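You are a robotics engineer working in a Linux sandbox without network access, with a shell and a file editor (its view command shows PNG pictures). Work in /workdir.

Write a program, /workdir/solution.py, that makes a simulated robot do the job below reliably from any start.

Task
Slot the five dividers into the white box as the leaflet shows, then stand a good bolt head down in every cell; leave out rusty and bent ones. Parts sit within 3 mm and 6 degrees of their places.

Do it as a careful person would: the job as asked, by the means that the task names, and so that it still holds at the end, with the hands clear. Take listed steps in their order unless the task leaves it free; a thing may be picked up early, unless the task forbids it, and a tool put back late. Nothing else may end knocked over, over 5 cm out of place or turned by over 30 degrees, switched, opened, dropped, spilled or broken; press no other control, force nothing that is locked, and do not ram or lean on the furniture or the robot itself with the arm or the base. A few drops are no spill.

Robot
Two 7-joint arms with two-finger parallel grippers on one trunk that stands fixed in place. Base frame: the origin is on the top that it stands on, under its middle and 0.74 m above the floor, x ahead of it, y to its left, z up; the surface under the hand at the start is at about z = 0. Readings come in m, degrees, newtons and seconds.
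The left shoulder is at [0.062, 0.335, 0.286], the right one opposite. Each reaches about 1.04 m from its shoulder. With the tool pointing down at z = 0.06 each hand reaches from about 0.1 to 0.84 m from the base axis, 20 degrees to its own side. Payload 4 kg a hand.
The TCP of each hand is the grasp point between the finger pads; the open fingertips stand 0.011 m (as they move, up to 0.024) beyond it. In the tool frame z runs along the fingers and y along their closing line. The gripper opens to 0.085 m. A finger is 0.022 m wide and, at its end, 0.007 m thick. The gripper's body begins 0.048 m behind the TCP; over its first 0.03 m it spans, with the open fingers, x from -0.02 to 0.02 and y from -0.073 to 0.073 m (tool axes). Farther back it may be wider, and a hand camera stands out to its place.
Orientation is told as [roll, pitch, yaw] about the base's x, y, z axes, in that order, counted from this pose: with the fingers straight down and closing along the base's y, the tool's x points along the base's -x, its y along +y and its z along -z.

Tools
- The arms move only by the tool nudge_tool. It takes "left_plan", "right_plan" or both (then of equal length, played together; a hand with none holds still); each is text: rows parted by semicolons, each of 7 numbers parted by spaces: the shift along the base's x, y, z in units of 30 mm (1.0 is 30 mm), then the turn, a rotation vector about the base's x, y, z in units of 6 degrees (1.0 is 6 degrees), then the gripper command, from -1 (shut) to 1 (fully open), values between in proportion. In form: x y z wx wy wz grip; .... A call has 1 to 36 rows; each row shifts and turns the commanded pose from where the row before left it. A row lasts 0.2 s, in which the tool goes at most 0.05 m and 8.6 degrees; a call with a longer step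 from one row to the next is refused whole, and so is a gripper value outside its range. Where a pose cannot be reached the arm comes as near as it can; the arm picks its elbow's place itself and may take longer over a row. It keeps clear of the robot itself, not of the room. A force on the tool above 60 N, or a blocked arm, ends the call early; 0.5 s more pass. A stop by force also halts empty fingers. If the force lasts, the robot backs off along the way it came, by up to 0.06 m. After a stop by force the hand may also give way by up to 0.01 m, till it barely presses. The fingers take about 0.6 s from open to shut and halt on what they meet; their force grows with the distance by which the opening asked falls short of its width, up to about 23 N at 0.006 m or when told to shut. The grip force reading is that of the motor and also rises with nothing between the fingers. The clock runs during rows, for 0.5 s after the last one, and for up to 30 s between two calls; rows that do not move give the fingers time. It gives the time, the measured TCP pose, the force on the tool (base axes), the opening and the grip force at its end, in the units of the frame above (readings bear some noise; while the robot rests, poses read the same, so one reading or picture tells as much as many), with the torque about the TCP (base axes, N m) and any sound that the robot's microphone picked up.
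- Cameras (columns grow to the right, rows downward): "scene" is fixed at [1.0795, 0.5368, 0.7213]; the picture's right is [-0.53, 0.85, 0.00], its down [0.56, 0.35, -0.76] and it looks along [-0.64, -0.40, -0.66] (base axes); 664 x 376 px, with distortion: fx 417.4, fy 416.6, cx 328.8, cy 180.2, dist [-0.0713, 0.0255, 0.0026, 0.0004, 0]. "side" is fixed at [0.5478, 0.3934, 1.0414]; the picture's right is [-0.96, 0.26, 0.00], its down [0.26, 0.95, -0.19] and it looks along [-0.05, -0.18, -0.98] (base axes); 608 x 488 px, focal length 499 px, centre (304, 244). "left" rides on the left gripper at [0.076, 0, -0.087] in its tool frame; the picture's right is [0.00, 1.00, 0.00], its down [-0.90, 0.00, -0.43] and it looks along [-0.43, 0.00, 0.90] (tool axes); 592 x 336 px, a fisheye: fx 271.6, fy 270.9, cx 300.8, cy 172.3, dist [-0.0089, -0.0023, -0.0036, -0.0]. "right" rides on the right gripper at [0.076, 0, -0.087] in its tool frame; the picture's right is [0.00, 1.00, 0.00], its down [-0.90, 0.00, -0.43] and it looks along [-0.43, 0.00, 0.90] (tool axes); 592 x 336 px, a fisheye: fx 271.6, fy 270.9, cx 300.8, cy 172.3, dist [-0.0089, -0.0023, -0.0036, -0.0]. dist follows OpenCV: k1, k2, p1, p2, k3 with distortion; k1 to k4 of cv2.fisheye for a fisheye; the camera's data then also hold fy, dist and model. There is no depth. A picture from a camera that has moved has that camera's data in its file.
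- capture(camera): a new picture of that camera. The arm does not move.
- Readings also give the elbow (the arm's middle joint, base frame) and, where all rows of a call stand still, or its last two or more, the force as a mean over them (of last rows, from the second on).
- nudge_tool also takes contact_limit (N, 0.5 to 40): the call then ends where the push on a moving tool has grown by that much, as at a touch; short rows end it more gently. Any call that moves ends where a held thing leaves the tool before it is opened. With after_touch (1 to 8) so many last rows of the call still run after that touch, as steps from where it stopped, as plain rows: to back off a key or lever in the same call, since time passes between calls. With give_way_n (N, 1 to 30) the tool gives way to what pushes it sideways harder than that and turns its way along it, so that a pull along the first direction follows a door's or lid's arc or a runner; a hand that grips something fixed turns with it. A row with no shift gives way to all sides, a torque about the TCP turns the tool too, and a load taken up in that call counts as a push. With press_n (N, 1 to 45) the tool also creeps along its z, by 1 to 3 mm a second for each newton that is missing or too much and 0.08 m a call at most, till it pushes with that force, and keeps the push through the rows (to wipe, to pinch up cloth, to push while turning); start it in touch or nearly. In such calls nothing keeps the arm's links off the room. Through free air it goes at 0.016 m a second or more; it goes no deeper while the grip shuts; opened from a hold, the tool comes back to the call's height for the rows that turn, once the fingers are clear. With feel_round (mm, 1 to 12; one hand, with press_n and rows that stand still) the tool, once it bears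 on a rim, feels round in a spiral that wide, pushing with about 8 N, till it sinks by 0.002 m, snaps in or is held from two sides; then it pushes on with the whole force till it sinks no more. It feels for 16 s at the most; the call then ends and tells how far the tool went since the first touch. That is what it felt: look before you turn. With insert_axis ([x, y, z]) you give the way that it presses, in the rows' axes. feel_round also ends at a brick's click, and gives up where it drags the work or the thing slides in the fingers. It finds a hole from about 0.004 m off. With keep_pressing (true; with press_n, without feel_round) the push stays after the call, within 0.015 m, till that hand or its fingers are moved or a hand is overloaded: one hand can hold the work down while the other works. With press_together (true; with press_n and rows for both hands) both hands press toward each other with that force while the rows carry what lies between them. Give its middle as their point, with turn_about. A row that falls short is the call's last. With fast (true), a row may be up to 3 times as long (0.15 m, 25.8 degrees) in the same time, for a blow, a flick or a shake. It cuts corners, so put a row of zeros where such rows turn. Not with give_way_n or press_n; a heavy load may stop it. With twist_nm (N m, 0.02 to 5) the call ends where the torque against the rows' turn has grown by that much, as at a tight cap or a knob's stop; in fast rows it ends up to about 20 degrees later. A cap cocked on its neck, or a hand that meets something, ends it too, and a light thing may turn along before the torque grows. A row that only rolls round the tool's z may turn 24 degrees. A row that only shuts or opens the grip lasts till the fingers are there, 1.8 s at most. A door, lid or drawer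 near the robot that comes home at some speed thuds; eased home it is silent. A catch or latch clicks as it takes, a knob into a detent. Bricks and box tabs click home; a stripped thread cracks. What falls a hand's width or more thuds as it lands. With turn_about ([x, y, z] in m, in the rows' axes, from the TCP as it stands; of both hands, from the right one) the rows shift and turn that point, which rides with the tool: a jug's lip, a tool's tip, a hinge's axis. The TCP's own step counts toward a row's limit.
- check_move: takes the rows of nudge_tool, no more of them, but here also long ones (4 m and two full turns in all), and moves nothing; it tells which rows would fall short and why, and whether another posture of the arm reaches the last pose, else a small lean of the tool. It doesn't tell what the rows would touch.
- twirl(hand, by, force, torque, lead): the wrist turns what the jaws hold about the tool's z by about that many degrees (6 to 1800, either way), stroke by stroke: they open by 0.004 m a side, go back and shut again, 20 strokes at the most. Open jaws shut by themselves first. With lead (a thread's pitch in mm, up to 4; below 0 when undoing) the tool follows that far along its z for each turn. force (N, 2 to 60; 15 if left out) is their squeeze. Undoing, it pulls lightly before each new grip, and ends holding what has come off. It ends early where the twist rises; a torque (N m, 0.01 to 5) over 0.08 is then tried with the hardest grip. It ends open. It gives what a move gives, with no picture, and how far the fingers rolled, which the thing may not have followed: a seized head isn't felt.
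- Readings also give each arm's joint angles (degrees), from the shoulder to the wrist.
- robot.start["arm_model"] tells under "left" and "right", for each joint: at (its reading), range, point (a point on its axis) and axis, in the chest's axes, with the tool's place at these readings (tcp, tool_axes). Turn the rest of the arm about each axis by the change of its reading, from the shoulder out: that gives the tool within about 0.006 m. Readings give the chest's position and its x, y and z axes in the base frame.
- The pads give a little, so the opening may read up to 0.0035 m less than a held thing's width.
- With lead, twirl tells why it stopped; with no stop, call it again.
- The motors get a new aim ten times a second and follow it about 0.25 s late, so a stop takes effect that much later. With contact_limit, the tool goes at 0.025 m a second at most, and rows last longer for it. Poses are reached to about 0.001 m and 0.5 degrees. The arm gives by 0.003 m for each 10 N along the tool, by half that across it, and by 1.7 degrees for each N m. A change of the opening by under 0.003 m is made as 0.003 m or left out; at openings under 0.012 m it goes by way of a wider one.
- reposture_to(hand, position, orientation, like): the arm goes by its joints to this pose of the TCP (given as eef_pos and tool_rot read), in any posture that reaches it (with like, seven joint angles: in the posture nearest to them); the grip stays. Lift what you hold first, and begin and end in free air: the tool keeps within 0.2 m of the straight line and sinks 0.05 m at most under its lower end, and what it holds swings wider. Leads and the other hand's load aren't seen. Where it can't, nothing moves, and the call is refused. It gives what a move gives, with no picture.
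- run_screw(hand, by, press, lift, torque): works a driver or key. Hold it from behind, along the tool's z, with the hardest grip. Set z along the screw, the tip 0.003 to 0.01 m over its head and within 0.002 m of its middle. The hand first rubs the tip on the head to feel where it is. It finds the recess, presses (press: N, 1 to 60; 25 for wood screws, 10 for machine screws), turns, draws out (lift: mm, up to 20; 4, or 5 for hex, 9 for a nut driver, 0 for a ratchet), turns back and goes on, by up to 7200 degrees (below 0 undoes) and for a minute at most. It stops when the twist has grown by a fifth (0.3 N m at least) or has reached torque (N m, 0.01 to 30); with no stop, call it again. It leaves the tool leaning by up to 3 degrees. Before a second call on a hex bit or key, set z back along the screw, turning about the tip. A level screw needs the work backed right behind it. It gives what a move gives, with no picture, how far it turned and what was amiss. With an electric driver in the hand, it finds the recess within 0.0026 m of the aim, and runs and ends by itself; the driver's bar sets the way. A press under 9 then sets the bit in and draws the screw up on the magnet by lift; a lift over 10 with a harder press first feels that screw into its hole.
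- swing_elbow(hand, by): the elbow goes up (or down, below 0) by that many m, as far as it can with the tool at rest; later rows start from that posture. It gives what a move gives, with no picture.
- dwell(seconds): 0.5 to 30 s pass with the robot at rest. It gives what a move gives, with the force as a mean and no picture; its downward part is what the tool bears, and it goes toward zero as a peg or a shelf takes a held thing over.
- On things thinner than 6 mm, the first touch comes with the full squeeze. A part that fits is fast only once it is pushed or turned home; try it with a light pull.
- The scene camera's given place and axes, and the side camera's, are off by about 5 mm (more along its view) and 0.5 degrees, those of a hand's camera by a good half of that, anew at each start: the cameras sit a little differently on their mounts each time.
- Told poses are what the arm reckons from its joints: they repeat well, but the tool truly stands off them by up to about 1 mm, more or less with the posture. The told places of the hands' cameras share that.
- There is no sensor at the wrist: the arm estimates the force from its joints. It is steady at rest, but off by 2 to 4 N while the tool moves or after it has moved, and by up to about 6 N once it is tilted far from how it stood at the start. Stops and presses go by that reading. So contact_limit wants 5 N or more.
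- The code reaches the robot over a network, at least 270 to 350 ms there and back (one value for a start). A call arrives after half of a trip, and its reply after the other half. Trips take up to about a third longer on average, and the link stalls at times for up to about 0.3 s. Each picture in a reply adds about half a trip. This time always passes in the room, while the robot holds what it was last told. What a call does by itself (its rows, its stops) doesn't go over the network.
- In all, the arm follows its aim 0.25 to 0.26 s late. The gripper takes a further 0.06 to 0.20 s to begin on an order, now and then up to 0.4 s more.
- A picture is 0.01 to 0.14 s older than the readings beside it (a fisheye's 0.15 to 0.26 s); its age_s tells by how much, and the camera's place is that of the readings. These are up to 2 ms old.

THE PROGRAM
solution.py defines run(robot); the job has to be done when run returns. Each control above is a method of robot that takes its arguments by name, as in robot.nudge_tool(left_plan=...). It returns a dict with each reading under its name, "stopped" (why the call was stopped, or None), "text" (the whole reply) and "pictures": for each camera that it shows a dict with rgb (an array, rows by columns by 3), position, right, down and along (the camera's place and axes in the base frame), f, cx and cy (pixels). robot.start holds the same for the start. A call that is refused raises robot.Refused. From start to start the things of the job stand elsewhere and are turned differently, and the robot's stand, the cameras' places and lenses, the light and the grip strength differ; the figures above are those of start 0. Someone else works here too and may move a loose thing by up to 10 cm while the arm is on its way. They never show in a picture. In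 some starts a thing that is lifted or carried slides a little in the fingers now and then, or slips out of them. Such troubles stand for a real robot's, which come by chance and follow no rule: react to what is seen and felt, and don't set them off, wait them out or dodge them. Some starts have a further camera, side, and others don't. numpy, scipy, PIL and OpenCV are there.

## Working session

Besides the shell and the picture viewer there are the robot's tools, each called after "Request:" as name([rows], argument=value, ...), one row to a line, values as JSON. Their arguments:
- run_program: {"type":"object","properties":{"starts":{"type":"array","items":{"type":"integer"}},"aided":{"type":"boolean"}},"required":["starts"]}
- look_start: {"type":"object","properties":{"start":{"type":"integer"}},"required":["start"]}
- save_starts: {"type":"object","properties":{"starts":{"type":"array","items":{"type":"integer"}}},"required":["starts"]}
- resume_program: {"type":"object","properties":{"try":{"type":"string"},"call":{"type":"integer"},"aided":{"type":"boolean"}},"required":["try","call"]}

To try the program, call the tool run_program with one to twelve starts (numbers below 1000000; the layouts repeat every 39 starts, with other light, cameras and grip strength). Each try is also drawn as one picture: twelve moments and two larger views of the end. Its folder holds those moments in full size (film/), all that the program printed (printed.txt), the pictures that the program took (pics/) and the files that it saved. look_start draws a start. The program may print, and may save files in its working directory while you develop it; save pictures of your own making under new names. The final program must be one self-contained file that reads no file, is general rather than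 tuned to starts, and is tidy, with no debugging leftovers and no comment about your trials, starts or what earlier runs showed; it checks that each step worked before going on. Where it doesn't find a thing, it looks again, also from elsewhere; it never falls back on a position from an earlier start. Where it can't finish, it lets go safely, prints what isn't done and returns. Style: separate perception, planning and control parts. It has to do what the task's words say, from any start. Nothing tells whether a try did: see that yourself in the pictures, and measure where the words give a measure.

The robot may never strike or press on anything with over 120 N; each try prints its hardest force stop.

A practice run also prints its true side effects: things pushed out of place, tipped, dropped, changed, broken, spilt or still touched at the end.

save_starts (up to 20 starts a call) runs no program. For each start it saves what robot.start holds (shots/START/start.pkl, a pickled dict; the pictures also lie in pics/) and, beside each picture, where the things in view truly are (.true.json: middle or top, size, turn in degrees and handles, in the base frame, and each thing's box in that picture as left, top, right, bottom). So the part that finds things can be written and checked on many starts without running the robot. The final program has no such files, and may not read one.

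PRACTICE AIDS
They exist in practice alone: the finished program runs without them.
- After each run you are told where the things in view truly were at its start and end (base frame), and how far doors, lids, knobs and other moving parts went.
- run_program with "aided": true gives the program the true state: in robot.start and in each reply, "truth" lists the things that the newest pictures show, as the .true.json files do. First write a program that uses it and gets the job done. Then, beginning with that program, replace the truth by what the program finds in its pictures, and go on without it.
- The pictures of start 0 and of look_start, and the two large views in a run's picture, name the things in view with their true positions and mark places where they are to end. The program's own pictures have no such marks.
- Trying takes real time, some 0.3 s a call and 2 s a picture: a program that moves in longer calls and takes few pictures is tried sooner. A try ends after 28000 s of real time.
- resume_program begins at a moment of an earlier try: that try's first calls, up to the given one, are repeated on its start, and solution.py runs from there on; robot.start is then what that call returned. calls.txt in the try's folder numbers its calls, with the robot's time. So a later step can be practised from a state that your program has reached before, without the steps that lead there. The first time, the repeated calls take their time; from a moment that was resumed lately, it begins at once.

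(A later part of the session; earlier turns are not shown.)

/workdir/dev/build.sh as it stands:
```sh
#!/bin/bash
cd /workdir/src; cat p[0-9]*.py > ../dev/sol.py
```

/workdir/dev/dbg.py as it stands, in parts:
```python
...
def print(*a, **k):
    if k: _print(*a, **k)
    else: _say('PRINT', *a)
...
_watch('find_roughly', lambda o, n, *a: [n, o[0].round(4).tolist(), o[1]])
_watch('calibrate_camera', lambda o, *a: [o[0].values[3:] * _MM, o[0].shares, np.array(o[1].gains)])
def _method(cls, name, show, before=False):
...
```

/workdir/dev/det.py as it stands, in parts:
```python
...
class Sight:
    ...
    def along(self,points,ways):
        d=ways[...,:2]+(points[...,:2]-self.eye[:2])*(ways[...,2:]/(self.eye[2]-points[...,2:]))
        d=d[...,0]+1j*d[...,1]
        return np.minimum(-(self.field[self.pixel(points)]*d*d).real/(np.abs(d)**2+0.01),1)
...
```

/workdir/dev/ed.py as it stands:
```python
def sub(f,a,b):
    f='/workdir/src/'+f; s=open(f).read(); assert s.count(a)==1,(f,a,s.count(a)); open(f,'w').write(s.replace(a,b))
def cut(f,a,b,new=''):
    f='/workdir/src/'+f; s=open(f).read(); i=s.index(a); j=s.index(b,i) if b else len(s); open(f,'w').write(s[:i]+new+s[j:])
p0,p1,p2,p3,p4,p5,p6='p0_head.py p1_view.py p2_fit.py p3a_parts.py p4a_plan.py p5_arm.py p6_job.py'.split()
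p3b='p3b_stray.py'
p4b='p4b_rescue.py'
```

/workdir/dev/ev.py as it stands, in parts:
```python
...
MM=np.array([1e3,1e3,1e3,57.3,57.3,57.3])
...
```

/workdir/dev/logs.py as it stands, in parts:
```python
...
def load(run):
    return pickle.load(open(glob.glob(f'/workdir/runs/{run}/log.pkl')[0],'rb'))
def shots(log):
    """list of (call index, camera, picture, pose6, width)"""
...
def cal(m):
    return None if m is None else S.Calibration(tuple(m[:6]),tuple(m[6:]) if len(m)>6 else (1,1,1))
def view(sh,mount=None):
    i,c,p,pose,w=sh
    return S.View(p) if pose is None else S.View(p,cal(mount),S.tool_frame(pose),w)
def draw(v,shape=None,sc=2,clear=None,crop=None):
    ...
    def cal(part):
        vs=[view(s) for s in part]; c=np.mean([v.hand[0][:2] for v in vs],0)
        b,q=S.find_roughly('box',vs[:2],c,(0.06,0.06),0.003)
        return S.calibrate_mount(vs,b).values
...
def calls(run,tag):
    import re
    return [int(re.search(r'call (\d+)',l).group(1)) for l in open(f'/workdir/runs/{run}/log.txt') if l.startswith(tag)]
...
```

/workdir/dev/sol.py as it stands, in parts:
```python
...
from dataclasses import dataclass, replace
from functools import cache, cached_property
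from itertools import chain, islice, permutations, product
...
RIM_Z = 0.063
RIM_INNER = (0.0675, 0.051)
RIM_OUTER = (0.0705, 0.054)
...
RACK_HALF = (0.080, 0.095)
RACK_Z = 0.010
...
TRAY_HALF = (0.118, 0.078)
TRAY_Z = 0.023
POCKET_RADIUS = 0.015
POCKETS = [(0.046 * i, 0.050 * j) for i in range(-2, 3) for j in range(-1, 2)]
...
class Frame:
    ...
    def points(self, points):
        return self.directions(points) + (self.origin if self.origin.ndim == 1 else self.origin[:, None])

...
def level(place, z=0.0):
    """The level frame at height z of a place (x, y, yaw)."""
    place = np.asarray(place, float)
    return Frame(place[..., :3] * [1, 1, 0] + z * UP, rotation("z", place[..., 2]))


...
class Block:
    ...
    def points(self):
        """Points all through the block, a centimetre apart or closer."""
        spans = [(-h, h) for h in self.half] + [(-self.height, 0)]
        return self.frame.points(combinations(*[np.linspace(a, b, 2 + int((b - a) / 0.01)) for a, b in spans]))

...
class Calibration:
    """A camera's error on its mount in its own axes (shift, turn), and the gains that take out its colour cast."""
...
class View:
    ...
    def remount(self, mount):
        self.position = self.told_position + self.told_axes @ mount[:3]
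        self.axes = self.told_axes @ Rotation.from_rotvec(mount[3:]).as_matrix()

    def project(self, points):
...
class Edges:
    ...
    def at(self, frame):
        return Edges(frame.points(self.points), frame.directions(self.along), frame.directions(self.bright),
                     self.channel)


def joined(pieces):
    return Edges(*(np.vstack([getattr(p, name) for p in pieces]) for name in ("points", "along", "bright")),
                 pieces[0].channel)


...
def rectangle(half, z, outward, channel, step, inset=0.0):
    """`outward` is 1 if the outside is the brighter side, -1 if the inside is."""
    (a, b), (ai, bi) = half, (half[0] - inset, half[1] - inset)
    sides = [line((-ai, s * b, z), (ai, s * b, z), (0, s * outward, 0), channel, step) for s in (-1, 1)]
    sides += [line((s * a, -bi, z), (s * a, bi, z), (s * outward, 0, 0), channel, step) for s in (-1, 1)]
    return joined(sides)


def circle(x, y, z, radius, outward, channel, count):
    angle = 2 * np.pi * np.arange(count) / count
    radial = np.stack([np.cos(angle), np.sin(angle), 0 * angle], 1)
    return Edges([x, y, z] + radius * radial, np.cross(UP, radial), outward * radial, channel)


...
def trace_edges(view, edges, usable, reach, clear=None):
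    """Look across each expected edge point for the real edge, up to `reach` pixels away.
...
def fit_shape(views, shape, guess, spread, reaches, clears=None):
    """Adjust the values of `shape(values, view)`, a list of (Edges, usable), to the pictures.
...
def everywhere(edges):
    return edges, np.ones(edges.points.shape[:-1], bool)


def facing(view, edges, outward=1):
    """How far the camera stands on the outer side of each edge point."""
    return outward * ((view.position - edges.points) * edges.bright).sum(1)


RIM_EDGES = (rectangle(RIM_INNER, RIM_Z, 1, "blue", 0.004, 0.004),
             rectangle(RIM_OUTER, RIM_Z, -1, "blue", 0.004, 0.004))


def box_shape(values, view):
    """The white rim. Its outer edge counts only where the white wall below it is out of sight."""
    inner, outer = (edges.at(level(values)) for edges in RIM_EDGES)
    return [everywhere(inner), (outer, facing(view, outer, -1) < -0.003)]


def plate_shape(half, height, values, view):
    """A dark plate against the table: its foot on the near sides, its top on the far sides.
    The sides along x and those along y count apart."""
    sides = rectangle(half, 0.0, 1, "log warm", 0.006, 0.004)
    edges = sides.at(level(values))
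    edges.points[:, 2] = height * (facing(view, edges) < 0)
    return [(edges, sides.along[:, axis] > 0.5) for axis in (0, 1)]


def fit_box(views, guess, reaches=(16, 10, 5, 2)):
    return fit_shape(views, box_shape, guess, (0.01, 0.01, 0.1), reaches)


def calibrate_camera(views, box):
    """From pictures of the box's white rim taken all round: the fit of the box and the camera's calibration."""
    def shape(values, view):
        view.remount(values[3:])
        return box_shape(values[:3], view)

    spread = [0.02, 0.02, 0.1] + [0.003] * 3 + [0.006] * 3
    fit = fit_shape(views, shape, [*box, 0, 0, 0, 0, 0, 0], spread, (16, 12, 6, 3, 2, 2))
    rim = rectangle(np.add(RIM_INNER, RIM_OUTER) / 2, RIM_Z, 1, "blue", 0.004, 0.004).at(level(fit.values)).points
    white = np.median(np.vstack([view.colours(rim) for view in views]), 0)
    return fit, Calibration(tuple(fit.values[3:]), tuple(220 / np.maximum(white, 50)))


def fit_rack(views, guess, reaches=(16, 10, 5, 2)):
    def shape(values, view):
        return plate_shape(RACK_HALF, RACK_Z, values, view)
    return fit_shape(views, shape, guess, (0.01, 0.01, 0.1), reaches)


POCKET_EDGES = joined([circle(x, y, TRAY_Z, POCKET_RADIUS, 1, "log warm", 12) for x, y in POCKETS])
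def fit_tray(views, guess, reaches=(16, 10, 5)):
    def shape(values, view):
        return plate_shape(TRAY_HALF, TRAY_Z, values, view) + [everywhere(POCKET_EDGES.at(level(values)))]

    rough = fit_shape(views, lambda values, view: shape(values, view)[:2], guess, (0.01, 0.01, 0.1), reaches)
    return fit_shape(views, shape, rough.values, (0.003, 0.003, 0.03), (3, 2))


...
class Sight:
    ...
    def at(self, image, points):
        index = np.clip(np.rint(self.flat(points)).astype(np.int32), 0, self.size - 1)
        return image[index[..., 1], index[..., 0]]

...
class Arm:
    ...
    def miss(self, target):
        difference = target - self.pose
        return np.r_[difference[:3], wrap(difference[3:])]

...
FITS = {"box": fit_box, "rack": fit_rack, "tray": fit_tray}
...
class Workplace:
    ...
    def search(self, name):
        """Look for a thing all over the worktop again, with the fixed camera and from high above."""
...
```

```bash
cd /workdir/dev; cat ev.py cam.py | head -70; cat > t70.py <<'E'
from ev import *
run='019_start52'
L=load(run); sh={s[0]:s for s in shots(L)}
E=pickle.load(open(f'/workdir/runs/{run}/ev.pkl','rb'))
m=[o[1] for n,i,a,o in E if n=='calibrate_camera'][0]
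print(m)
ims=[]
for c in (57,48):
    v=view(sh[c],m); f=S.fit_box([v],[0.5247,0.1696,-0.0078],(6,3,2)); print(f)
    ims.append(draw(v,S.box_shape(f.values,v),sc=3,crop=(np.r_[f.values[:2],0.063],110)))
cv2.imwrite('/workdir/view/a.png',np.hstack(ims)[:,:,::-1])
E
python t70.py
```

```text
from logs import *
import os
def unplain(x,sh):
    if isinstance(x,tuple) and x and isinstance(x[0],str):
        if x[0]=='view': return view(sh[x[1]],x[2]) if x[1] in sh else None
        if x[0]=='part': return S.Part(x[1],S.Frame(x[2],x[3]))
        if x[0]=='frame': return S.Frame(x[1],x[2])
        if x[0]=='scene': return S.Scene(x[1],unplain(x[2],sh),x[3])
        if x[0]=='reach': return S.Reach(x[1])
        if x[0]=='fit': return S.Fit(*x[1:])
    if isinstance(x,list): return [unplain(y,sh) for y in x]
    return x
def events(run,*names,L=None):
    L=L or load(run); sh={s[0]:s for s in shots(L)}
    for n,i,a,o in pickle.load(open(f'/workdir/runs/{run}/ev.pkl','rb')):
        if n in names: yield n,i,unplain(a,sh),unplain(o,sh)
def raw(run,*names):
    """(name, call, shot, mount, other args, out) without building views"""
    L=load(run); sh={s[0]:s for s in shots(L)}
    return [(n,i,sh[a[0][1]],a[0][2],a[1:],o) for n,i,a,o in pickle.load(open(f'/workdir/runs/{run}/ev.pkl','rb')) if n in names]
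MM=np.array([1e3,1e3,1e3,57.3,57.3,57.3])
def rel(a,b):
    if a is None: return None
    r=b.frame.inverse()@a.frame; r=r@S.level((0,0,S.wrap(r.yaw,np.pi)-r.yaw))
    return np.r_[r.origin,S.Rotation.from_matrix(r.axes).as_rotvec()]*MM
np.set_printoptions(precision=1,suppress=True,linewidth=200)
def label(im,t):
    im=np.ascontiguousarray(im); cv2.putText(im,t,(3,12),0,0.45,(255,255,0),1); return im
import numpy as np, json, cv2, pickle
from scipy.spatial.transform import Rotation as Rot
def loadpic(path):
    d=json.load(open(path.replace('.png','.json')))
    d['rgb']=cv2.imread(path)[:,:,::-1].copy()
    return d
class Cam:
    def __init__(s,p,corr=None):
        s.p=p; s.rgb=p['rgb']; s.C=np.array(p['position'],float)
        R=np.array([p['right'],p['down'],p['along']],float).T
        U,_,V=np.linalg.svd(R); s.R=U@V
        if corr is not None:
            s.C=s.C+s.R@corr[:3]; s.R=s.R@Rot.from_rotvec(corr[3:]).as_matrix()
        s.f=np.array([p['f'],p.get('fy',p['f'])]); s.c=np.array([p['cx'],p['cy']])
        s.model=p.get('model'); s.k=np.array(p.get('dist',[0]*5),float)
    def proj(s,X):
        q=(np.asarray(X,float)-s.C)@s.R
        x,y,z=q[...,0],q[...,1],q[...,2]
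        if s.model=='fisheye':
            r=np.hypot(x,y)+1e-12; t=np.arctan2(r,z); t2=t*t; k=s.k
            g=t*(1+t2*(k[0]+t2*(k[1]+t2*(k[2]+t2*k[3]))))/r
            u,v=x*g,y*g
        else:
            x=x/z;y=y/z;r2=x*x+y*y;k=s.k
            g=1+r2*(k[0]+r2*(k[1]+r2*k[4]))
            u=x*g+2*k[2]*x*y+k[3]*(r2+2*x*x); v=y*g+k[2]*(r2+2*y*y)+2*k[3]*x*y
        return np.stack([u,v],-1)*s.f+s.c
    def ray(s,uv):
        m=(np.asarray(uv,float)-s.c)/s.f
        if s.model=='fisheye':
            rd=np.linalg.norm(m,axis=-1,keepdims=True)+1e-12;t=rd.copy();k=s.k
            for _ in range(10):
                t2=t*t;t=rd/(1+t2*(k[0]+t2*(k[1]+t2*(k[2]+t2*k[3]))))
            q=np.concatenate([m/rd*np.sin(t),np.cos(t)],-1)
        else:
            K=np.array([[s.f[0],0,s.c[0]],[0,s.f[1],s.c[1]],[0,0,1]])
            m=cv2.undistortPoints(np.asarray(uv,float).reshape(-1,1,2),K,s.k).reshape(m.shape)
            q=np.concatenate([m,np.ones_like(m[...,:1])],-1)
        return q@s.R.T
    def onz(s,uv,z):
        d=s.ray(uv); return s.C+d*((z-s.C[2])/d[...,2:3])
    def plane(s,o,a,b,na,nb,res,interp=cv2.INTER_CUBIC):
[ 0.   0.  -0.   0.   0.   0.   0.9  0.9  0.9]
Fit(values=array([ 0.5,  0.2, -0. ]), shares=array([1. , 0.5]), counts=array([82, 52]))
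Fit(values=array([ 0.5,  0.2, -0. ]), shares=array([0.9, 1. ]), counts=array([72, 42]))
```

View /workdir/view/a.png

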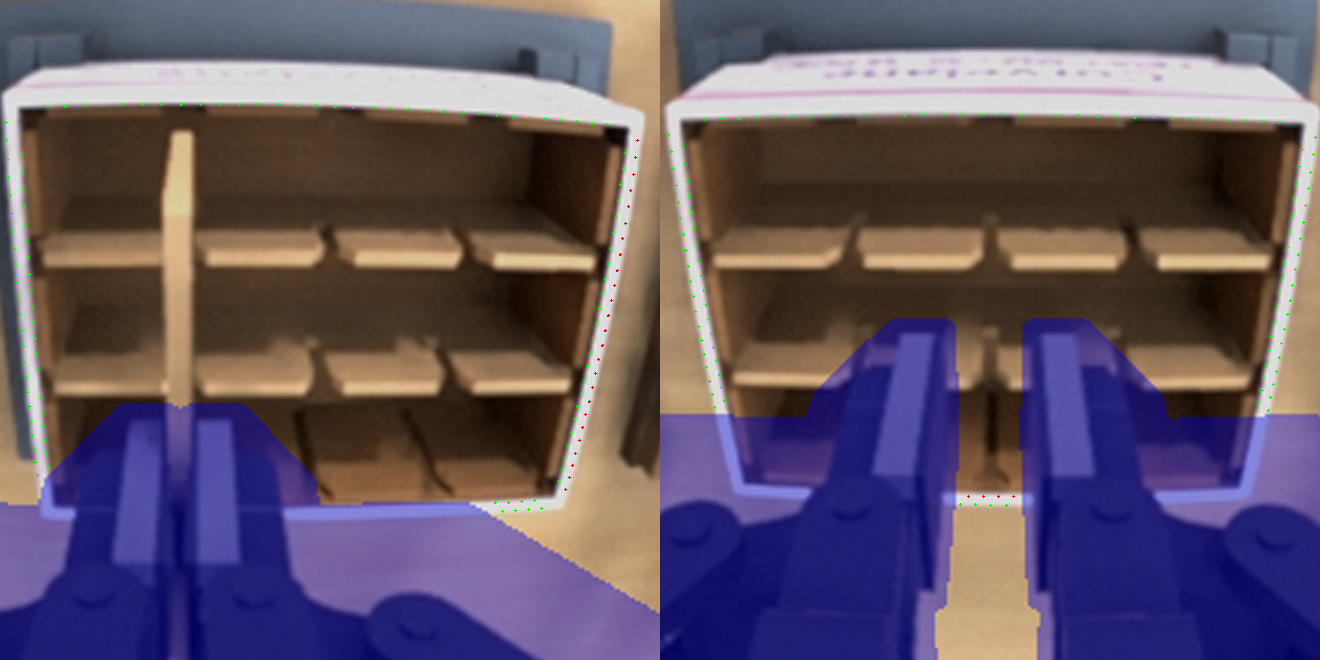

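```bash
cd /workdir/dev; cat > t71.py <<'E'
from ev import *
import sys
np.set_printoptions(precision=2)
run='019_start52'
L=load(run); sh={s[0]:s for s in shots(L)}
E=pickle.load(open(f'/workdir/runs/{run}/ev.pkl','rb'))
m=[o[1] for n,i,a,o in E if n=='calibrate_camera'][0]
print(m*np.r_[1e3,1e3,1e3,57.3,57.3,57.3,1,1,1])
for c in (57,63,48,81,83):
    v=view(sh[c],m); f=S.fit_box([v],[0.5247,0.1696,-0.0078],(6,3,2)); print(c,f.values*[1e3,1e3,57.3],f.shares)
    for name,(e,u),base in zip(('inner','outer'),S.box_shape(f.values,v),S.RIM_EDGES):
        px,ac,sight,found=S.trace_edges(v,e,u,2.0,None); p=v.project(e.points); miss=((p-px)*ac).sum(1)
        for b in np.unique(base.bright,axis=0):
            k=(base.bright==b).all(1)&found
            if k.any(): print('   ',name,b,k.sum(),np.median(miss[k]).round(2),miss[k].std().round(2))
E
python t71.py; grep -h "accept box False" ../runs/01[89]_*/log.txt | wc -l;  grep -c "accept box False" ../runs/01[89]_*/log.txt | grep -v ":0"; grep -c "Looking again" ../runs/01[89]_*/log.txt | grep -v ":0"
```

```text
[ 2.08  1.04 -1.99  0.28  0.37  0.08  0.86  0.86  0.87]
57 [524.62 169.47  -0.4 ] [1.   0.52]
    inner [-1.  0.  0.] 24 -0.1 0.08
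    inner [ 0. -1.  0.] 32 0.02 0.08
    inner [0. 1. 0.] 4 0.7 0.04
    inner [1. 0. 0.] 22 0.04 0.14
    outer [-1.  0.  0.] 23 0.36 0.15
    outer [ 0. -1.  0.] 4 0.7 0.09
    outer [1. 0. 0.] 25 1.15 0.1
63 [524.78 169.32  -0.45] [0.99 0.6 ]
    inner [-1.  0.  0.] 24 -0.02 0.08
    inner [ 0. -1.  0.] 32 0.01 0.11
    inner [0. 1. 0.] 5 0.95 0.11
    inner [1. 0. 0.] 22 0.16 0.17
    outer [-1.  0.  0.] 23 0.26 0.14
    outer [ 0. -1.  0.] 4 0.64 0.06
    outer [1. 0. 0.] 25 1.08 0.08
48 [524.68 169.57  -0.45] [0.94 1.  ]
    inner [-1.  0.  0.] 18 0.11 0.11
    inner [ 0. -1.  0.] 32 0.0 0.1
    inner [0. 1. 0.] 4 1.08 0.07
    inner [1. 0. 0.] 18 0.33 0.15
    outer [-1.  0.  0.] 19 0.21 0.09
    outer [ 0. -1.  0.] 4 0.3 0.04
    outer [1. 0. 0.] 19 0.69 0.12
81 [524.46 169.04  -0.3 ] [0.91 0.61]
    inner [-1.  0.  0.] 6 1.06 0.08
    inner [ 0. -1.  0.] 18 0.75 0.14
    inner [0. 1. 0.] 18 0.13 0.16
    inner [1. 0. 0.] 24 -0.03 0.12
    outer [ 0. -1.  0.] 19 1.19 0.13
    outer [0. 1. 0.] 19 0.24 0.14
    outer [1. 0. 0.] 6 0.1 0.09
83 [524.42 168.7   -0.19] [0.65 0.63]
    inner [ 0. -1.  0.] 27 1.36 0.22
    inner [0. 1. 0.] 17 0.1 0.09
    inner [1. 0. 0.] 24 -0.01 0.2
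    outer [ 0. -1.  0.] 17 1.64 0.11
    outer [0. 1. 0.] 29 -0.02 0.1
3
../runs/019_start52/log.txt:3
../runs/019_start52/log.txt:4
```

```bash
cd /workdir/dev; cat > t72.py <<'E'
import re,glob,sys,numpy as np
for f in sorted(sum([glob.glob(f'/workdir/runs/{p}_*/log.txt') for p in sys.argv[1:]],[])):
    d={}
    for l in open(f):
        m=re.search(r'accept (\w+) (\w+) \[.*?\] \[(.*?)\] \[(.*?)\]',l)
        if m:
            s,c=np.array(m[3].split(),float),np.array(m[4].split(),float)
            d.setdefault(m[1],[]).append((s@c/max(c.sum(),1),min(s[c>=8],default=0)))
    g=re.findall(r'calibrate_camera.*\[(.*?)\]\s*$',open(f).read(),re.M)
    print(f.split('/')[3],*[f'{k} {np.min(v,0)[0]:.2f}/{np.min(v,0)[1]:.2f}' for k,v in sorted(d.items())],'gains',[round(float(x.split()[2]),2) for x in g])
E
python t72.py 018 019
```

```text
018_start39 box 0.93/0.93 rack 0.83/0.75 tray 0.71/0.29 gains [0.95, 0.95]
018_start40 box 0.91/0.91 rack 0.85/0.81 tray 0.69/0.49 gains [1.04, 1.12]
018_start41 box 0.93/0.91 rack 0.84/0.79 tray 0.67/0.26 gains [0.88, 1.03]
018_start42 box 0.92/0.91 rack 0.58/0.42 tray 0.63/0.33 gains [0.89, 0.92]
018_start43 box 0.93/0.91 rack 0.87/0.80 tray 0.70/0.45 gains [1.11, 0.95]
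018_start44 box 0.93/0.92 rack 0.73/0.63 tray 0.70/0.41 gains [0.95, 1.07]
018_start45 box 0.93/0.91 rack 0.85/0.78 tray 0.67/0.50 gains [1.04, 1.02]
018_start46 box 0.92/0.91 rack 0.79/0.56 tray 0.67/0.46 gains [1.14, 1.12]
018_start47 box 0.93/0.92 rack 0.74/0.52 tray 0.64/0.30 gains [1.01, 1.04]
018_start48 box 0.93/0.92 rack 0.85/0.81 tray 0.70/0.41 gains [0.86, 0.88]
018_start49 box 0.93/0.93 rack 0.85/0.78 tray 0.67/0.36 gains [1.08, 1.13]
018_start50 box 0.93/0.91 rack 0.75/0.60 tray 0.61/0.20 gains [1.2, 0.98]
019_start51 box 0.93/0.91 rack 0.75/0.62 tray 0.74/0.47 gains [0.88, 0.87]
019_start52 box 0.64/0.52 rack 0.61/0.47 tray 0.48/0.21 gains [0.87]
019_start53 box 0.85/0.78 rack 0.66/0.60 tray 0.63/0.45 gains [1.16, 1.09]
019_start54 box 0.93/0.93 rack 0.71/0.61 tray 0.68/0.44 gains [1.03, 0.89]
019_start55 box 0.93/0.91 rack 0.86/0.81 tray 0.64/0.36 gains [1.01, 1.12]
019_start56 box 0.93/0.91 rack 0.82/0.81 tray 0.73/0.51 gains [0.88, 0.94]
019_start57 box 0.93/0.92 rack 0.68/0.63 tray 0.61/0.36 gains [0.98, 1.05]
019_start58 box 0.91/0.90 rack 0.86/0.78 tray 0.76/0.53 gains [0.95]
019_start59 box 0.93/0.91 rack 0.75/0.72 tray 0.60/0.28 gains [1.0, 1.07]
019_start60 box 0.91/0.81 rack 0.86/0.81 tray 0.75/0.59 gains [0.87]
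019_start61 box 0.92/0.91 rack 0.81/0.80 tray 0.70/0.53 gains [1.0]
019_start62 box 0.93/0.92 rack 0.82/0.72 tray 0.71/0.41 gains [0.96, 1.06]
```

Request:
save_starts(starts=[100,101,102,103,104,105,106,107,108,109,110,111,112,113,114,115,116,117,118,119])

```text
shots/100: start.pkl, pics/000_scene.true.json, pics/000_right.true.json, pics/000_left.true.json, pics/000_side.true.json
shots/101: start.pkl, pics/000_scene.true.json, pics/000_right.true.json, pics/000_left.true.json, pics/000_side.true.json
shots/102: start.pkl, pics/000_scene.true.json, pics/000_right.true.json, pics/000_left.true.json, pics/000_side.true.json
shots/103: start.pkl, pics/000_scene.true.json, pics/000_right.true.json, pics/000_left.true.json, pics/000_side.true.json
shots/104: start.pkl, pics/000_scene.true.json, pics/000_right.true.json, pics/000_left.true.json, pics/000_side.true.json
shots/105: start.pkl, pics/000_scene.true.json, pics/000_right.true.json, pics/000_left.true.json, pics/000_side.true.json
shots/106: start.pkl, pics/000_scene.true.json, pics/000_right.true.json, pics/000_left.true.json, pics/000_side.true.json
shots/107: start.pkl, pics/000_scene.true.json, pics/000_right.true.json, pics/000_left.true.json, pics/000_side.true.json
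shots/108: start.pkl, pics/000_scene.true.json, pics/000_right.true.json, pics/000_left.true.json, pics/000_side.true.json
shots/109: start.pkl, pics/000_scene.true.json, pics/000_right.true.json, pics/000_left.true.json, pics/000_side.true.json
shots/110: start.pkl, pics/000_scene.true.json, pics/000_right.true.json, pics/000_left.true.json, pics/000_side.true.json
shots/111: start.pkl, pics/000_scene.true.json, pics/000_right.true.json, pics/000_left.true.json, pics/000_side.true.json
shots/112: start.pkl, pics/000_scene.true.json, pics/000_right.true.json, pics/000_left.true.json, pics/000_side.true.json
shots/113: start.pkl, pics/000_scene.true.json, pics/000_right.true.json, pics/000_left.true.json, pics/000_side.true.json
shots/114: start.pkl, pics/000_scene.true.json, pics/000_right.true.json, pics/000_left.true.json, pics/000_side.true.json
shots/115: start.pkl, pics/000_scene.true.json, pics/000_right.true.json, pics/000_left.true.json, pics/000_side.true.json
shots/116: start.pkl, pics/000_scene.true.json, pics/000_right.true.json, pics/000_left.true.json, pics/000_side.true.json
shots/117: start.pkl, pics/000_scene.true.json, pics/000_right.true.json, pics/000_left.true.json, pics/000_side.true.json
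shots/118: start.pkl, pics/000_scene.true.json, pics/000_right.true.json, pics/000_left.true.json, pics/000_side.true.json
shots/119: start.pkl, pics/000_scene.true.json, pics/000_right.true.json, pics/000_left.true.json, pics/000_side.true.json
```

```bash
cd /workdir/dev; cat > e10.py <<'E'
from ed import *
sub(p2,'''    """The white rim. Its outer edge counts only where the white wall below it is out of sight."""
    inner, outer = (edges.at(level(values)) for edges in RIM_EDGES)
''','''    """The white rim at the place values[:3], which glare widens by values[3] to either side.
    Its outer edge counts only where the white wall below it is out of sight."""
    inner, outer = (replace(edges, points=edges.points - values[3] * edges.bright).at(level(values))
                    for edges in RIM_EDGES)
''')
sub(p2,'''    return fit_shape(views, box_shape, guess, (0.01, 0.01, 0.1), reaches)
''','''    return fit_shape(views, box_shape, [*guess, 0], (0.01, 0.01, 0.1, GLARE), reaches)
''')
sub(p2,'''             rectangle(RIM_OUTER, RIM_Z, -1, "blue", 0.004, 0.004))
''','''             rectangle(RIM_OUTER, RIM_Z, -1, "blue", 0.004, 0.004))
GLARE = 0.0002
''')
sub(p2,'''        view.remount(values[3:])
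        return box_shape(values[:3], view)

    spread = [0.02, 0.02, 0.1] + [0.003] * 3 + [0.006] * 3
    fit = fit_shape(views, shape, [*box, 0, 0, 0, 0, 0, 0], spread, (16, 12, 6, 3, 2, 2))
''','''        view.remount(values[4:])
        return box_shape(values, view)

    spread = [0.02, 0.02, 0.1, GLARE] + [0.003] * 3 + [0.006] * 3
    fit = fit_shape(views, shape, np.r_[box, np.zeros(7)], spread, (16, 12, 6, 3, 2, 2))
''')
sub(p2,"Calibration(tuple(fit.values[3:])","Calibration(tuple(fit.values[4:])")
E
python e10.py; ./build.sh; sed -i 's/o\[0\].values\[3:\] \* _MM, o\[0\].shares/o[0].values[4:] * _MM, round(o[0].values[3] * 1e3, 2), o[0].shares/' dbg.py
cat > t73.py <<'E'
# refit all box/rack/tray fits of runs with the present code
from ev import *
import re,sys
np.set_printoptions(precision=2)
def fits(run):
    L=load(run); SH=shots(L); sh={s[0]:s for s in SH}
    E=pickle.load(open(f'/workdir/runs/{run}/ev.pkl','rb')); cal={}; calls=set()
    for n,i,a,o in E:
        if n=='calibrate_camera':
            f,c=S.calibrate_camera([view(sh[v[1]]) for v in a[0]],a[1]); cal[sh[i][1]]=np.r_[c.mount,c.gains]; calls.add(i)
            print('  cal',sh[i][1],(f.values[4:]*MM).round(2),'glare',round(f.values[3]*1e3,2),f.shares,'was',(o[1][:6]*MM).round(2))
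    for l in open(f'/workdir/runs/{run}/log.txt'):
        m=re.search(r'\[(\d+)\] +accept (\w+) (\w+) \[(.*?)\] \[(.*?)\] \[(.*?)\]',l)
        if m and int(m[1]) not in calls:
            i=int(m[1]); c=np.array(m[6].split(),float); two=m[2]!='box' or c.sum()>260
            ss=[s for s in SH if s[0]<=i and s[3] is not None][-2 if two else -1:]
            yield i,m[2],[view(s,cal[s[1]]) for s in ss],np.array(eval(m[4])),np.array(m[5].split(),float)
if __name__=='__main__':
  for run in sys.argv[1:]:
    print(run); R=[]
    for i,name,vs,place,shares in fits(run):
        if name=='box':
            f=S.fit_box(vs,place,(6,3,2)); R.append([*f.values[:3]*[1e3,1e3,57.3],f.values[3]*1e3,f.share,f.weakest,*place*[1e3,1e3,57.3]])
    R=np.array(R); print('  n',len(R),'std',R[:,:3].std(0),'was',R[:,6:].std(0),'mean',R[:,:3].mean(0),'was',R[:,6:].mean(0),'glare',R[:,3].mean().round(2),'min',R[:,4:6].min(0))
E
python t73.py 019_start52 019_start53 019_start54 019_start59
```

```text
019_start52
  cal left [ 2.78  0.89 -1.79  0.16  0.18  0.06] glare 0.43 [1. 1.] was [ 2.08  1.04 -1.99  0.28  0.37  0.08]
  n 23 std [0.21 0.14 0.07] was [0.23 0.21 0.1 ] mean [524.65 169.31  -0.4 ] was [524.78 169.42  -0.39] glare 0.38 min [0.98 0.96]
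019_start53
  cal left [-1.79 -0.58  1.36 -0.    0.01 -0.18] glare 0.23 [1. 1.] was [-2.4  -0.43  1.57  0.07  0.15 -0.11]
  cal right [ 1.42  1.69 -2.3  -0.06  0.13  0.05] glare 0.07 [1. 1.] was [ 1.4   1.7  -2.3  -0.06  0.14  0.05]
  n 34 std [0.37 0.3  0.14] was [0.37 0.29 0.14] mean [519.96  24.64  89.68] was [519.93  24.71  89.65] glare 0.13 min [0.9  0.88]
019_start54
  cal left [-0.05 -0.18 -0.12 -0.18 -0.11  0.02] glare 0.11 [1. 1.] was [-0.27 -0.13 -0.11 -0.16 -0.03 -0.01]
  cal right [ 1.1   1.64  4.59 -0.21  0.25  0.54] glare 0.04 [1. 1.] was [ 1.1   1.64  4.59 -0.21  0.26  0.52]
  n 34 std [0.33 0.42 0.18] was [0.34 0.42 0.18] mean [524.14 170.47  -0.13] was [524.13 170.5   -0.1 ] glare 0.06 min [0.93 0.93]
019_start59
  cal left [-0.77  0.31 -0.78 -0.18  0.1  -0.  ] glare 0.17 [1. 1.] was [-0.75  0.6  -0.76 -0.09  0.09 -0.01]
  cal right [ 2.09 -0.24 -2.94 -0.28 -0.11  0.08] glare 0.22 [1. 1.] was [ 2.55 -0.24 -2.83 -0.28 -0.21 -0.04]
  n 34 std [0.39 0.41 0.04] was [0.4  0.42 0.05] mean [524.5  170.34  -0.16] was [524.51 170.38  -0.14] glare 0.11 min [0.82 0.74]
```

```bash
cd /workdir/dev; cat > t74.py <<'E'
from t73 import *
ims=[]
for i,name,vs,place,shares in fits('019_start59'):
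    if name=='box':
        f=S.fit_box(vs,place,(6,3,2))
        if f.share<0.91: print(i,len(vs),f.values*[1e3,1e3,57.3,1e3],f.shares,f.counts,shares,place*[1e3,1e3,57.3]); ims.append(draw(vs[-1],S.box_shape(f.values,vs[-1]),sc=2,crop=(np.r_[f.values[:2],0.063],150)))
cv2.imwrite('/workdir/view/a.png',np.hstack(ims[:2])[:,:,::-1])
E
python t74.py
```

```text
  cal left [-0.77  0.31 -0.78 -0.18  0.1  -0.  ] glare 0.17 [1. 1.] was [-0.75  0.6  -0.76 -0.09  0.09 -0.01]
  cal right [ 2.09 -0.24 -2.94 -0.28 -0.11  0.08] glare 0.22 [1. 1.] was [ 2.55 -0.24 -2.83 -0.28 -0.21 -0.04]
275 1 [525.08 171.06  -0.17   0.09] [0.9  0.74] [100  97] [0.99 0.98] [525.3  171.2   -0.02]
290 1 [524.99 170.82  -0.25   0.12] [0.9  0.77] [70 71] [1. 1.] [525.2  170.9   -0.18]
```

View /workdir/view/a.png

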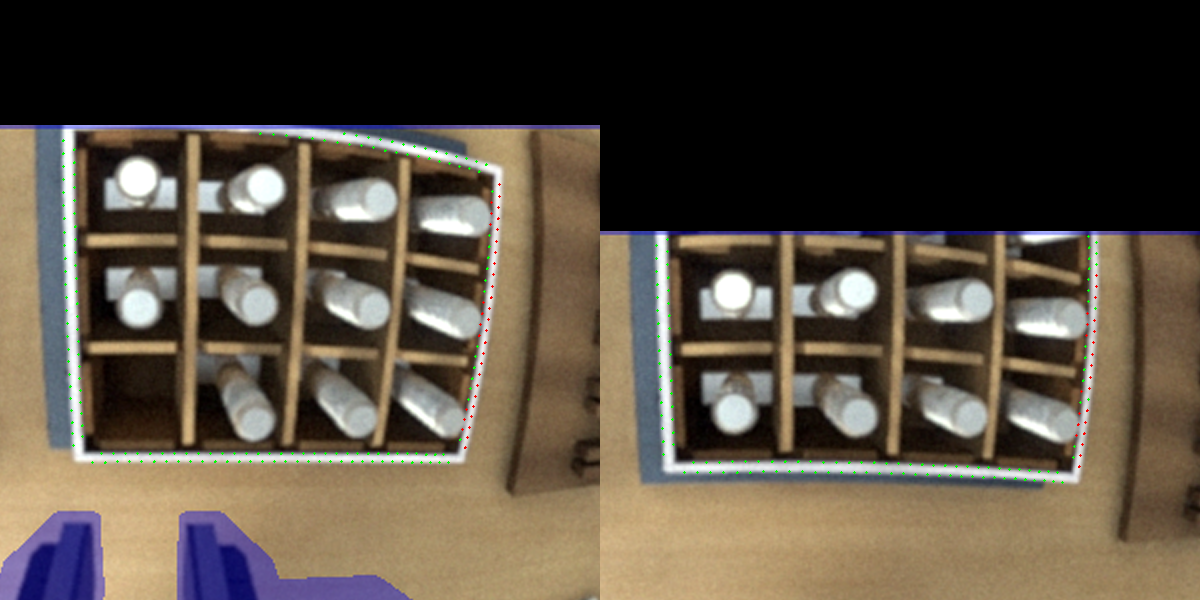

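```bash
cd /workdir/dev; cat > t75.py <<'E'
from t73 import *
import io,contextlib
from dataclasses import replace
def shape(values, view):
    inner, outer = (replace(e, points=e.points - values[3] * e.bright).at(S.level(values, values[4])) for e in S.RIM_EDGES)
    return [S.everywhere(inner), (outer, S.facing(view, outer, -1) < -0.003)]
for run in sys.argv[1:]:
    R=[]
    with contextlib.redirect_stdout(io.StringIO()):
      for i,name,vs,place,shares in fits(run):
        if name=='box':
            r=[]
            for sz in (1e-6,0.0004,0.001):
                f=S.fit_shape(vs,shape,[*place,0,0],(0.01,0.01,0.1,S.GLARE,sz),(6,3,2)); r.append([*f.values*[1e3,1e3,57.3,1e3,1e3],f.share,f.weakest])
            R.append(r)
    R=np.array(R); d=np.abs(np.diff(R[:,:,:2],axis=0)); 
    print(run,'step rms',np.sqrt((d**2).sum(2).mean(0)),'minweak',R[:,:,6].min(0),'z',R[:,2,4].mean().round(2),R[:,2,4].std().round(2),'shift',np.abs(R[:,2,:2]-R[:,0,:2]).max().round(2))
E
python t75.py 019_start52 019_start53 019_start54 019_start59 019_start60 019_start57 019_start62 018_start40 018_start46
```

```text
019_start52 step rms [0.25 0.22 0.21] minweak [0.96 0.96 0.99] z 0.17 0.15 shift 0.14
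019_start53 step rms [0.49 0.48 0.48] minweak [0.88 0.89 0.89] z 0.19 0.22 shift 0.21
019_start54 step rms [0.39 0.38 0.38] minweak [0.93 0.93 0.93] z 0.12 0.21 shift 0.16
019_start59 step rms [0.4  0.39 0.39] minweak [0.74 0.91 0.91] z 0.25 0.31 shift 0.34
019_start60 step rms [0.33 0.32 0.32] minweak [0.72 0.91 0.91] z 0.06 0.42 shift 0.36
019_start57 step rms [0.35 0.34 0.33] minweak [0.92 0.92 0.92] z 0.12 0.2 shift 0.2
019_start62 step rms [0.46 0.45 0.45] minweak [0.92 0.92 0.92] z 0.12 0.25 shift 0.18
018_start40 step rms [0.4  0.38 0.38] minweak [0.91 0.91 0.91] z 0.17 0.16 shift 0.16
018_start46 step rms [0.38 0.36 0.36] minweak [0.91 0.91 0.91] z 0.15 0.19 shift 0.14
```

```bash
cd /workdir/dev; cat > e11.py <<'E'
from ed import *
cut(p2,'def box_shape','def plate_shape','''def box_shape(values, view):
    """The white rim. The values are its place, how far glare widens it, and how much too high it seems to be.
    Its outer edge counts only where the white wall below it is out of sight."""
    inner, outer = (replace(edges, points=edges.points - values[3] * edges.bright).at(level(values, values[4]))
                    for edges in RIM_EDGES)
    return [everywhere(inner), (outer, facing(view, outer, -1) < -0.003)]


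''')
sub(p2,"[*guess, 0], (0.01, 0.01, 0.1, GLARE), reaches)","[*guess, 0, 0], (0.01, 0.01, 0.1, GLARE, 0.0007), reaches)")
sub(p2,"return box_shape(values, view)\n","return box_shape([*values[:4], 0], view)\n")
E
python e11.py; ./build.sh
cat > t76.py <<'E'
from t73 import *
import io,contextlib
ims=[]
for run in sys.argv[1:]:
    with contextlib.redirect_stdout(io.StringIO()): F=[f for f in fits(run) if f[1]=='tray']
    i,name,vs,place,shares=min(F,key=lambda f:f[4].min())
    f=S.fit_tray(vs,place); print(run,i,f.values*[1e3,1e3,57.3],f.shares,f.counts,shares)
    row=[]
    for v in vs:
        sh=S.plate_shape(S.TRAY_HALF,S.TRAY_Z,f.values,v)+[S.everywhere(S.POCKET_EDGES.at(S.level(f.values)))]
        row.append(cv2.resize(draw(v,sh,sc=3,crop=(np.r_[f.values[:2],0.02],130)),(660,660),interpolation=cv2.INTER_AREA))
    ims.append(np.hstack(row))
cv2.imwrite('/workdir/view/a.png',np.vstack(ims)[:,:,::-1])
E
python t76.py 019_start52 018_start50
```

```text
019_start52 150 [279.91 170.37  -0.2 ] [0.24 0.62 0.7 ] [152 100 360] [0.24 0.21 0.67]
018_start50 622 [248.19 205.37 135.3 ] [0.26 0.75 0.93] [152 100 360] [0.2  0.74 0.93]
```

View /workdir/view/a.png

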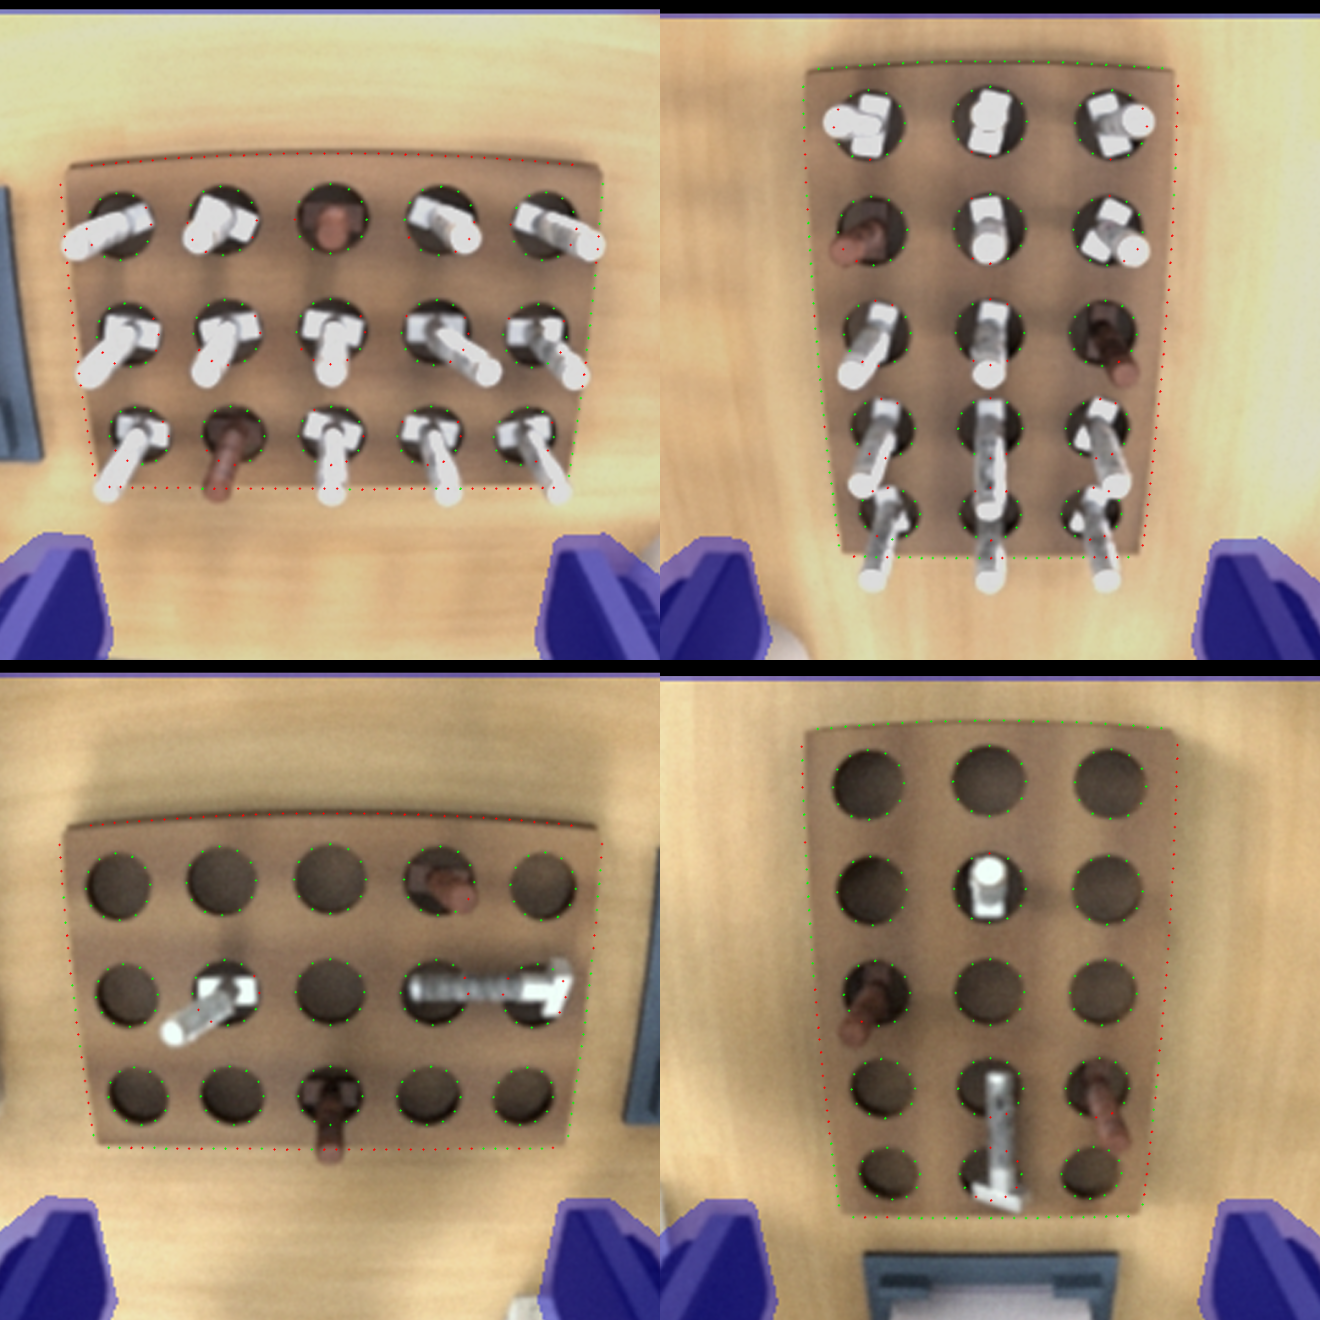

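```bash
cd /workdir/dev; cat > e12.py <<'E'
from ed import *
cut(p2,'RIM_EDGES = ','def calibrate_camera','''RIM_EDGES = (rectangle(RIM_INNER, RIM_Z, 1, "blue", 0.004, 0.004),
             rectangle(RIM_OUTER, RIM_Z, -1, "blue", 0.004, 0.004))
GLARE = 0.0002


def glaring(edges, glare):
    """The edges as a bright picture shows them: shifted toward their dark side."""
    return replace(edges, points=edges.points - glare * edges.bright)


def box_shape(values, view):
    """The white rim. The values are its place, the glare, and how much too high it seems to be.
    Its outer edge counts only where the white wall below it is out of sight."""
    inner, outer = (glaring(edges, values[3]).at(level(values, values[4])) for edges in RIM_EDGES)
    return [everywhere(inner), (outer, facing(view, outer, -1) < -0.003)]


def plate_shape(half, height, values, view):
    """A dark plate against the table: its foot on the near sides, its top on the far sides.
    The values are its place and the glare. The sides along x and those along y count apart."""
    sides = rectangle(half, 0.0, 1, "log warm", 0.006, 0.004)
    edges = glaring(sides, values[3]).at(level(values))
    edges.points[:, 2] = height * (facing(view, edges) < 0)
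    return [(edges, sides.along[:, axis] > 0.5) for axis in (0, 1)]


def fit_box(views, guess, reaches=(16, 10, 5, 2)):
    return fit_shape(views, box_shape, [*guess, 0, 0], (0.01, 0.01, 0.1, GLARE, 0.0007), reaches)


''')
cut(p2,'def fit_rack',None,'''def fit_plate(half, height, views, guess, reaches):
    shape = partial(plate_shape, half, height)
    return fit_shape(views, shape, [*guess, 0], (0.01, 0.01, 0.1, GLARE), reaches)


def fit_rack(views, guess):
    return fit_plate(RACK_HALF, RACK_Z, views, guess, (16, 10, 5, 2))


POCKET_EDGES = joined([circle(x, y, TRAY_Z, POCKET_RADIUS, 1, "log warm", 12) for x, y in POCKETS])


def fit_tray(views, guess):
    def shape(values, view):
        return plate_shape(TRAY_HALF, TRAY_Z, values, view) + [everywhere(POCKET_EDGES.at(level(values)))]

    rough = fit_plate(TRAY_HALF, TRAY_Z, views, guess, (16, 10, 5))
    return fit_shape(views, shape, rough.values, (0.003, 0.003, 0.03, GLARE), (3, 2))


''')
sub(p0,"from functools import cache, cached_property","from functools import cache, cached_property, partial")
E
python e12.py; ./build.sh
cat > t77.py <<'E'
from t73 import *
import io,contextlib
for run in sys.argv[1:]:
    with contextlib.redirect_stdout(io.StringIO()): F=[f for f in fits(run) if f[1]!='box']
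    out=run
    for name in ('rack','tray'):
        R=[]
        for i,n,vs,place,shares in F:
            if n==name:
                f=S.FITS[name](vs,place+[0.004,-0.004,0.03]); R.append([f.share,f.weakest,shares.min(),f.values[3]*1e3,np.abs(f.values[:2]-place[:2]).max()*1e3])
        R=np.array(R); out+=f' | {name} min {R[:,:3].min(0)} glare {R[:,3].mean():.2f} shift {R[:,4].max():.2f}'
    print(out)
E
python t77.py 019_start52 018_start50 018_start42 018_start47 018_start39 018_start41 019_start59 019_start57 019_start53
```

```text
Traceback (most recent call last):
  File "/workdir/dev/e12.py", line 33, in <module>
    cut(p2,'def fit_rack',None,'''def fit_plate(half, height, views, guess, reaches):
    ~~~^^^^^^^^^^^^^^^^^^^^^^^^^^^^^^^^^^^^^^^^^^^^^^^^^^^^^^^^^^^^^^^^^^^^^^^^^^^^^^
  File "/workdir/dev/ed.py", line 4, in cut
    f='/workdir/src/'+f; s=open(f).read(); i=s.index(a); j=s.index(b,i) if b else len(s); open(f,'w').write(s[:i]+new+s[j:])
                                             ~~~~~~~^^^
ValueError: substring not found
Traceback (most recent call last):
  File "/workdir/dev/t77.py", line 10, in <module>
    f=S.FITS[name](vs,place+[0.004,-0.004,0.03]); R.append([f.share,f.weakest,shares.min(),f.values[3]*1e3,np.abs(f.values[:2]-place[:2]).max()*1e3])
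  File "/workdir/dev/sol.py", line 658, in fit_rack
    return fit_shape(views, shape, guess, (0.01, 0.01, 0.1), reaches)
  File "/workdir/dev/sol.py", line 565, in fit_shape
    traces = trace(reach)
  File "/workdir/dev/sol.py", line 556, in trace
    return [[trace_edges(view, edges, usable, reach, clear) for edges, usable in shape(values, view)]
                                                                                 ~~~~~^^^^^^^^^^^^^^
  File "/workdir/dev/sol.py", line 657, in shape
    return plate_shape(RACK_HALF, RACK_Z, values, view)
  File "/workdir/dev/sol.py", line 633, in plate_shape
    edges = glaring(sides, values[3]).at(level(values))
                           ~~~~~~^^^
IndexError: index 3 is out of bounds for axis 0 with size 3
```

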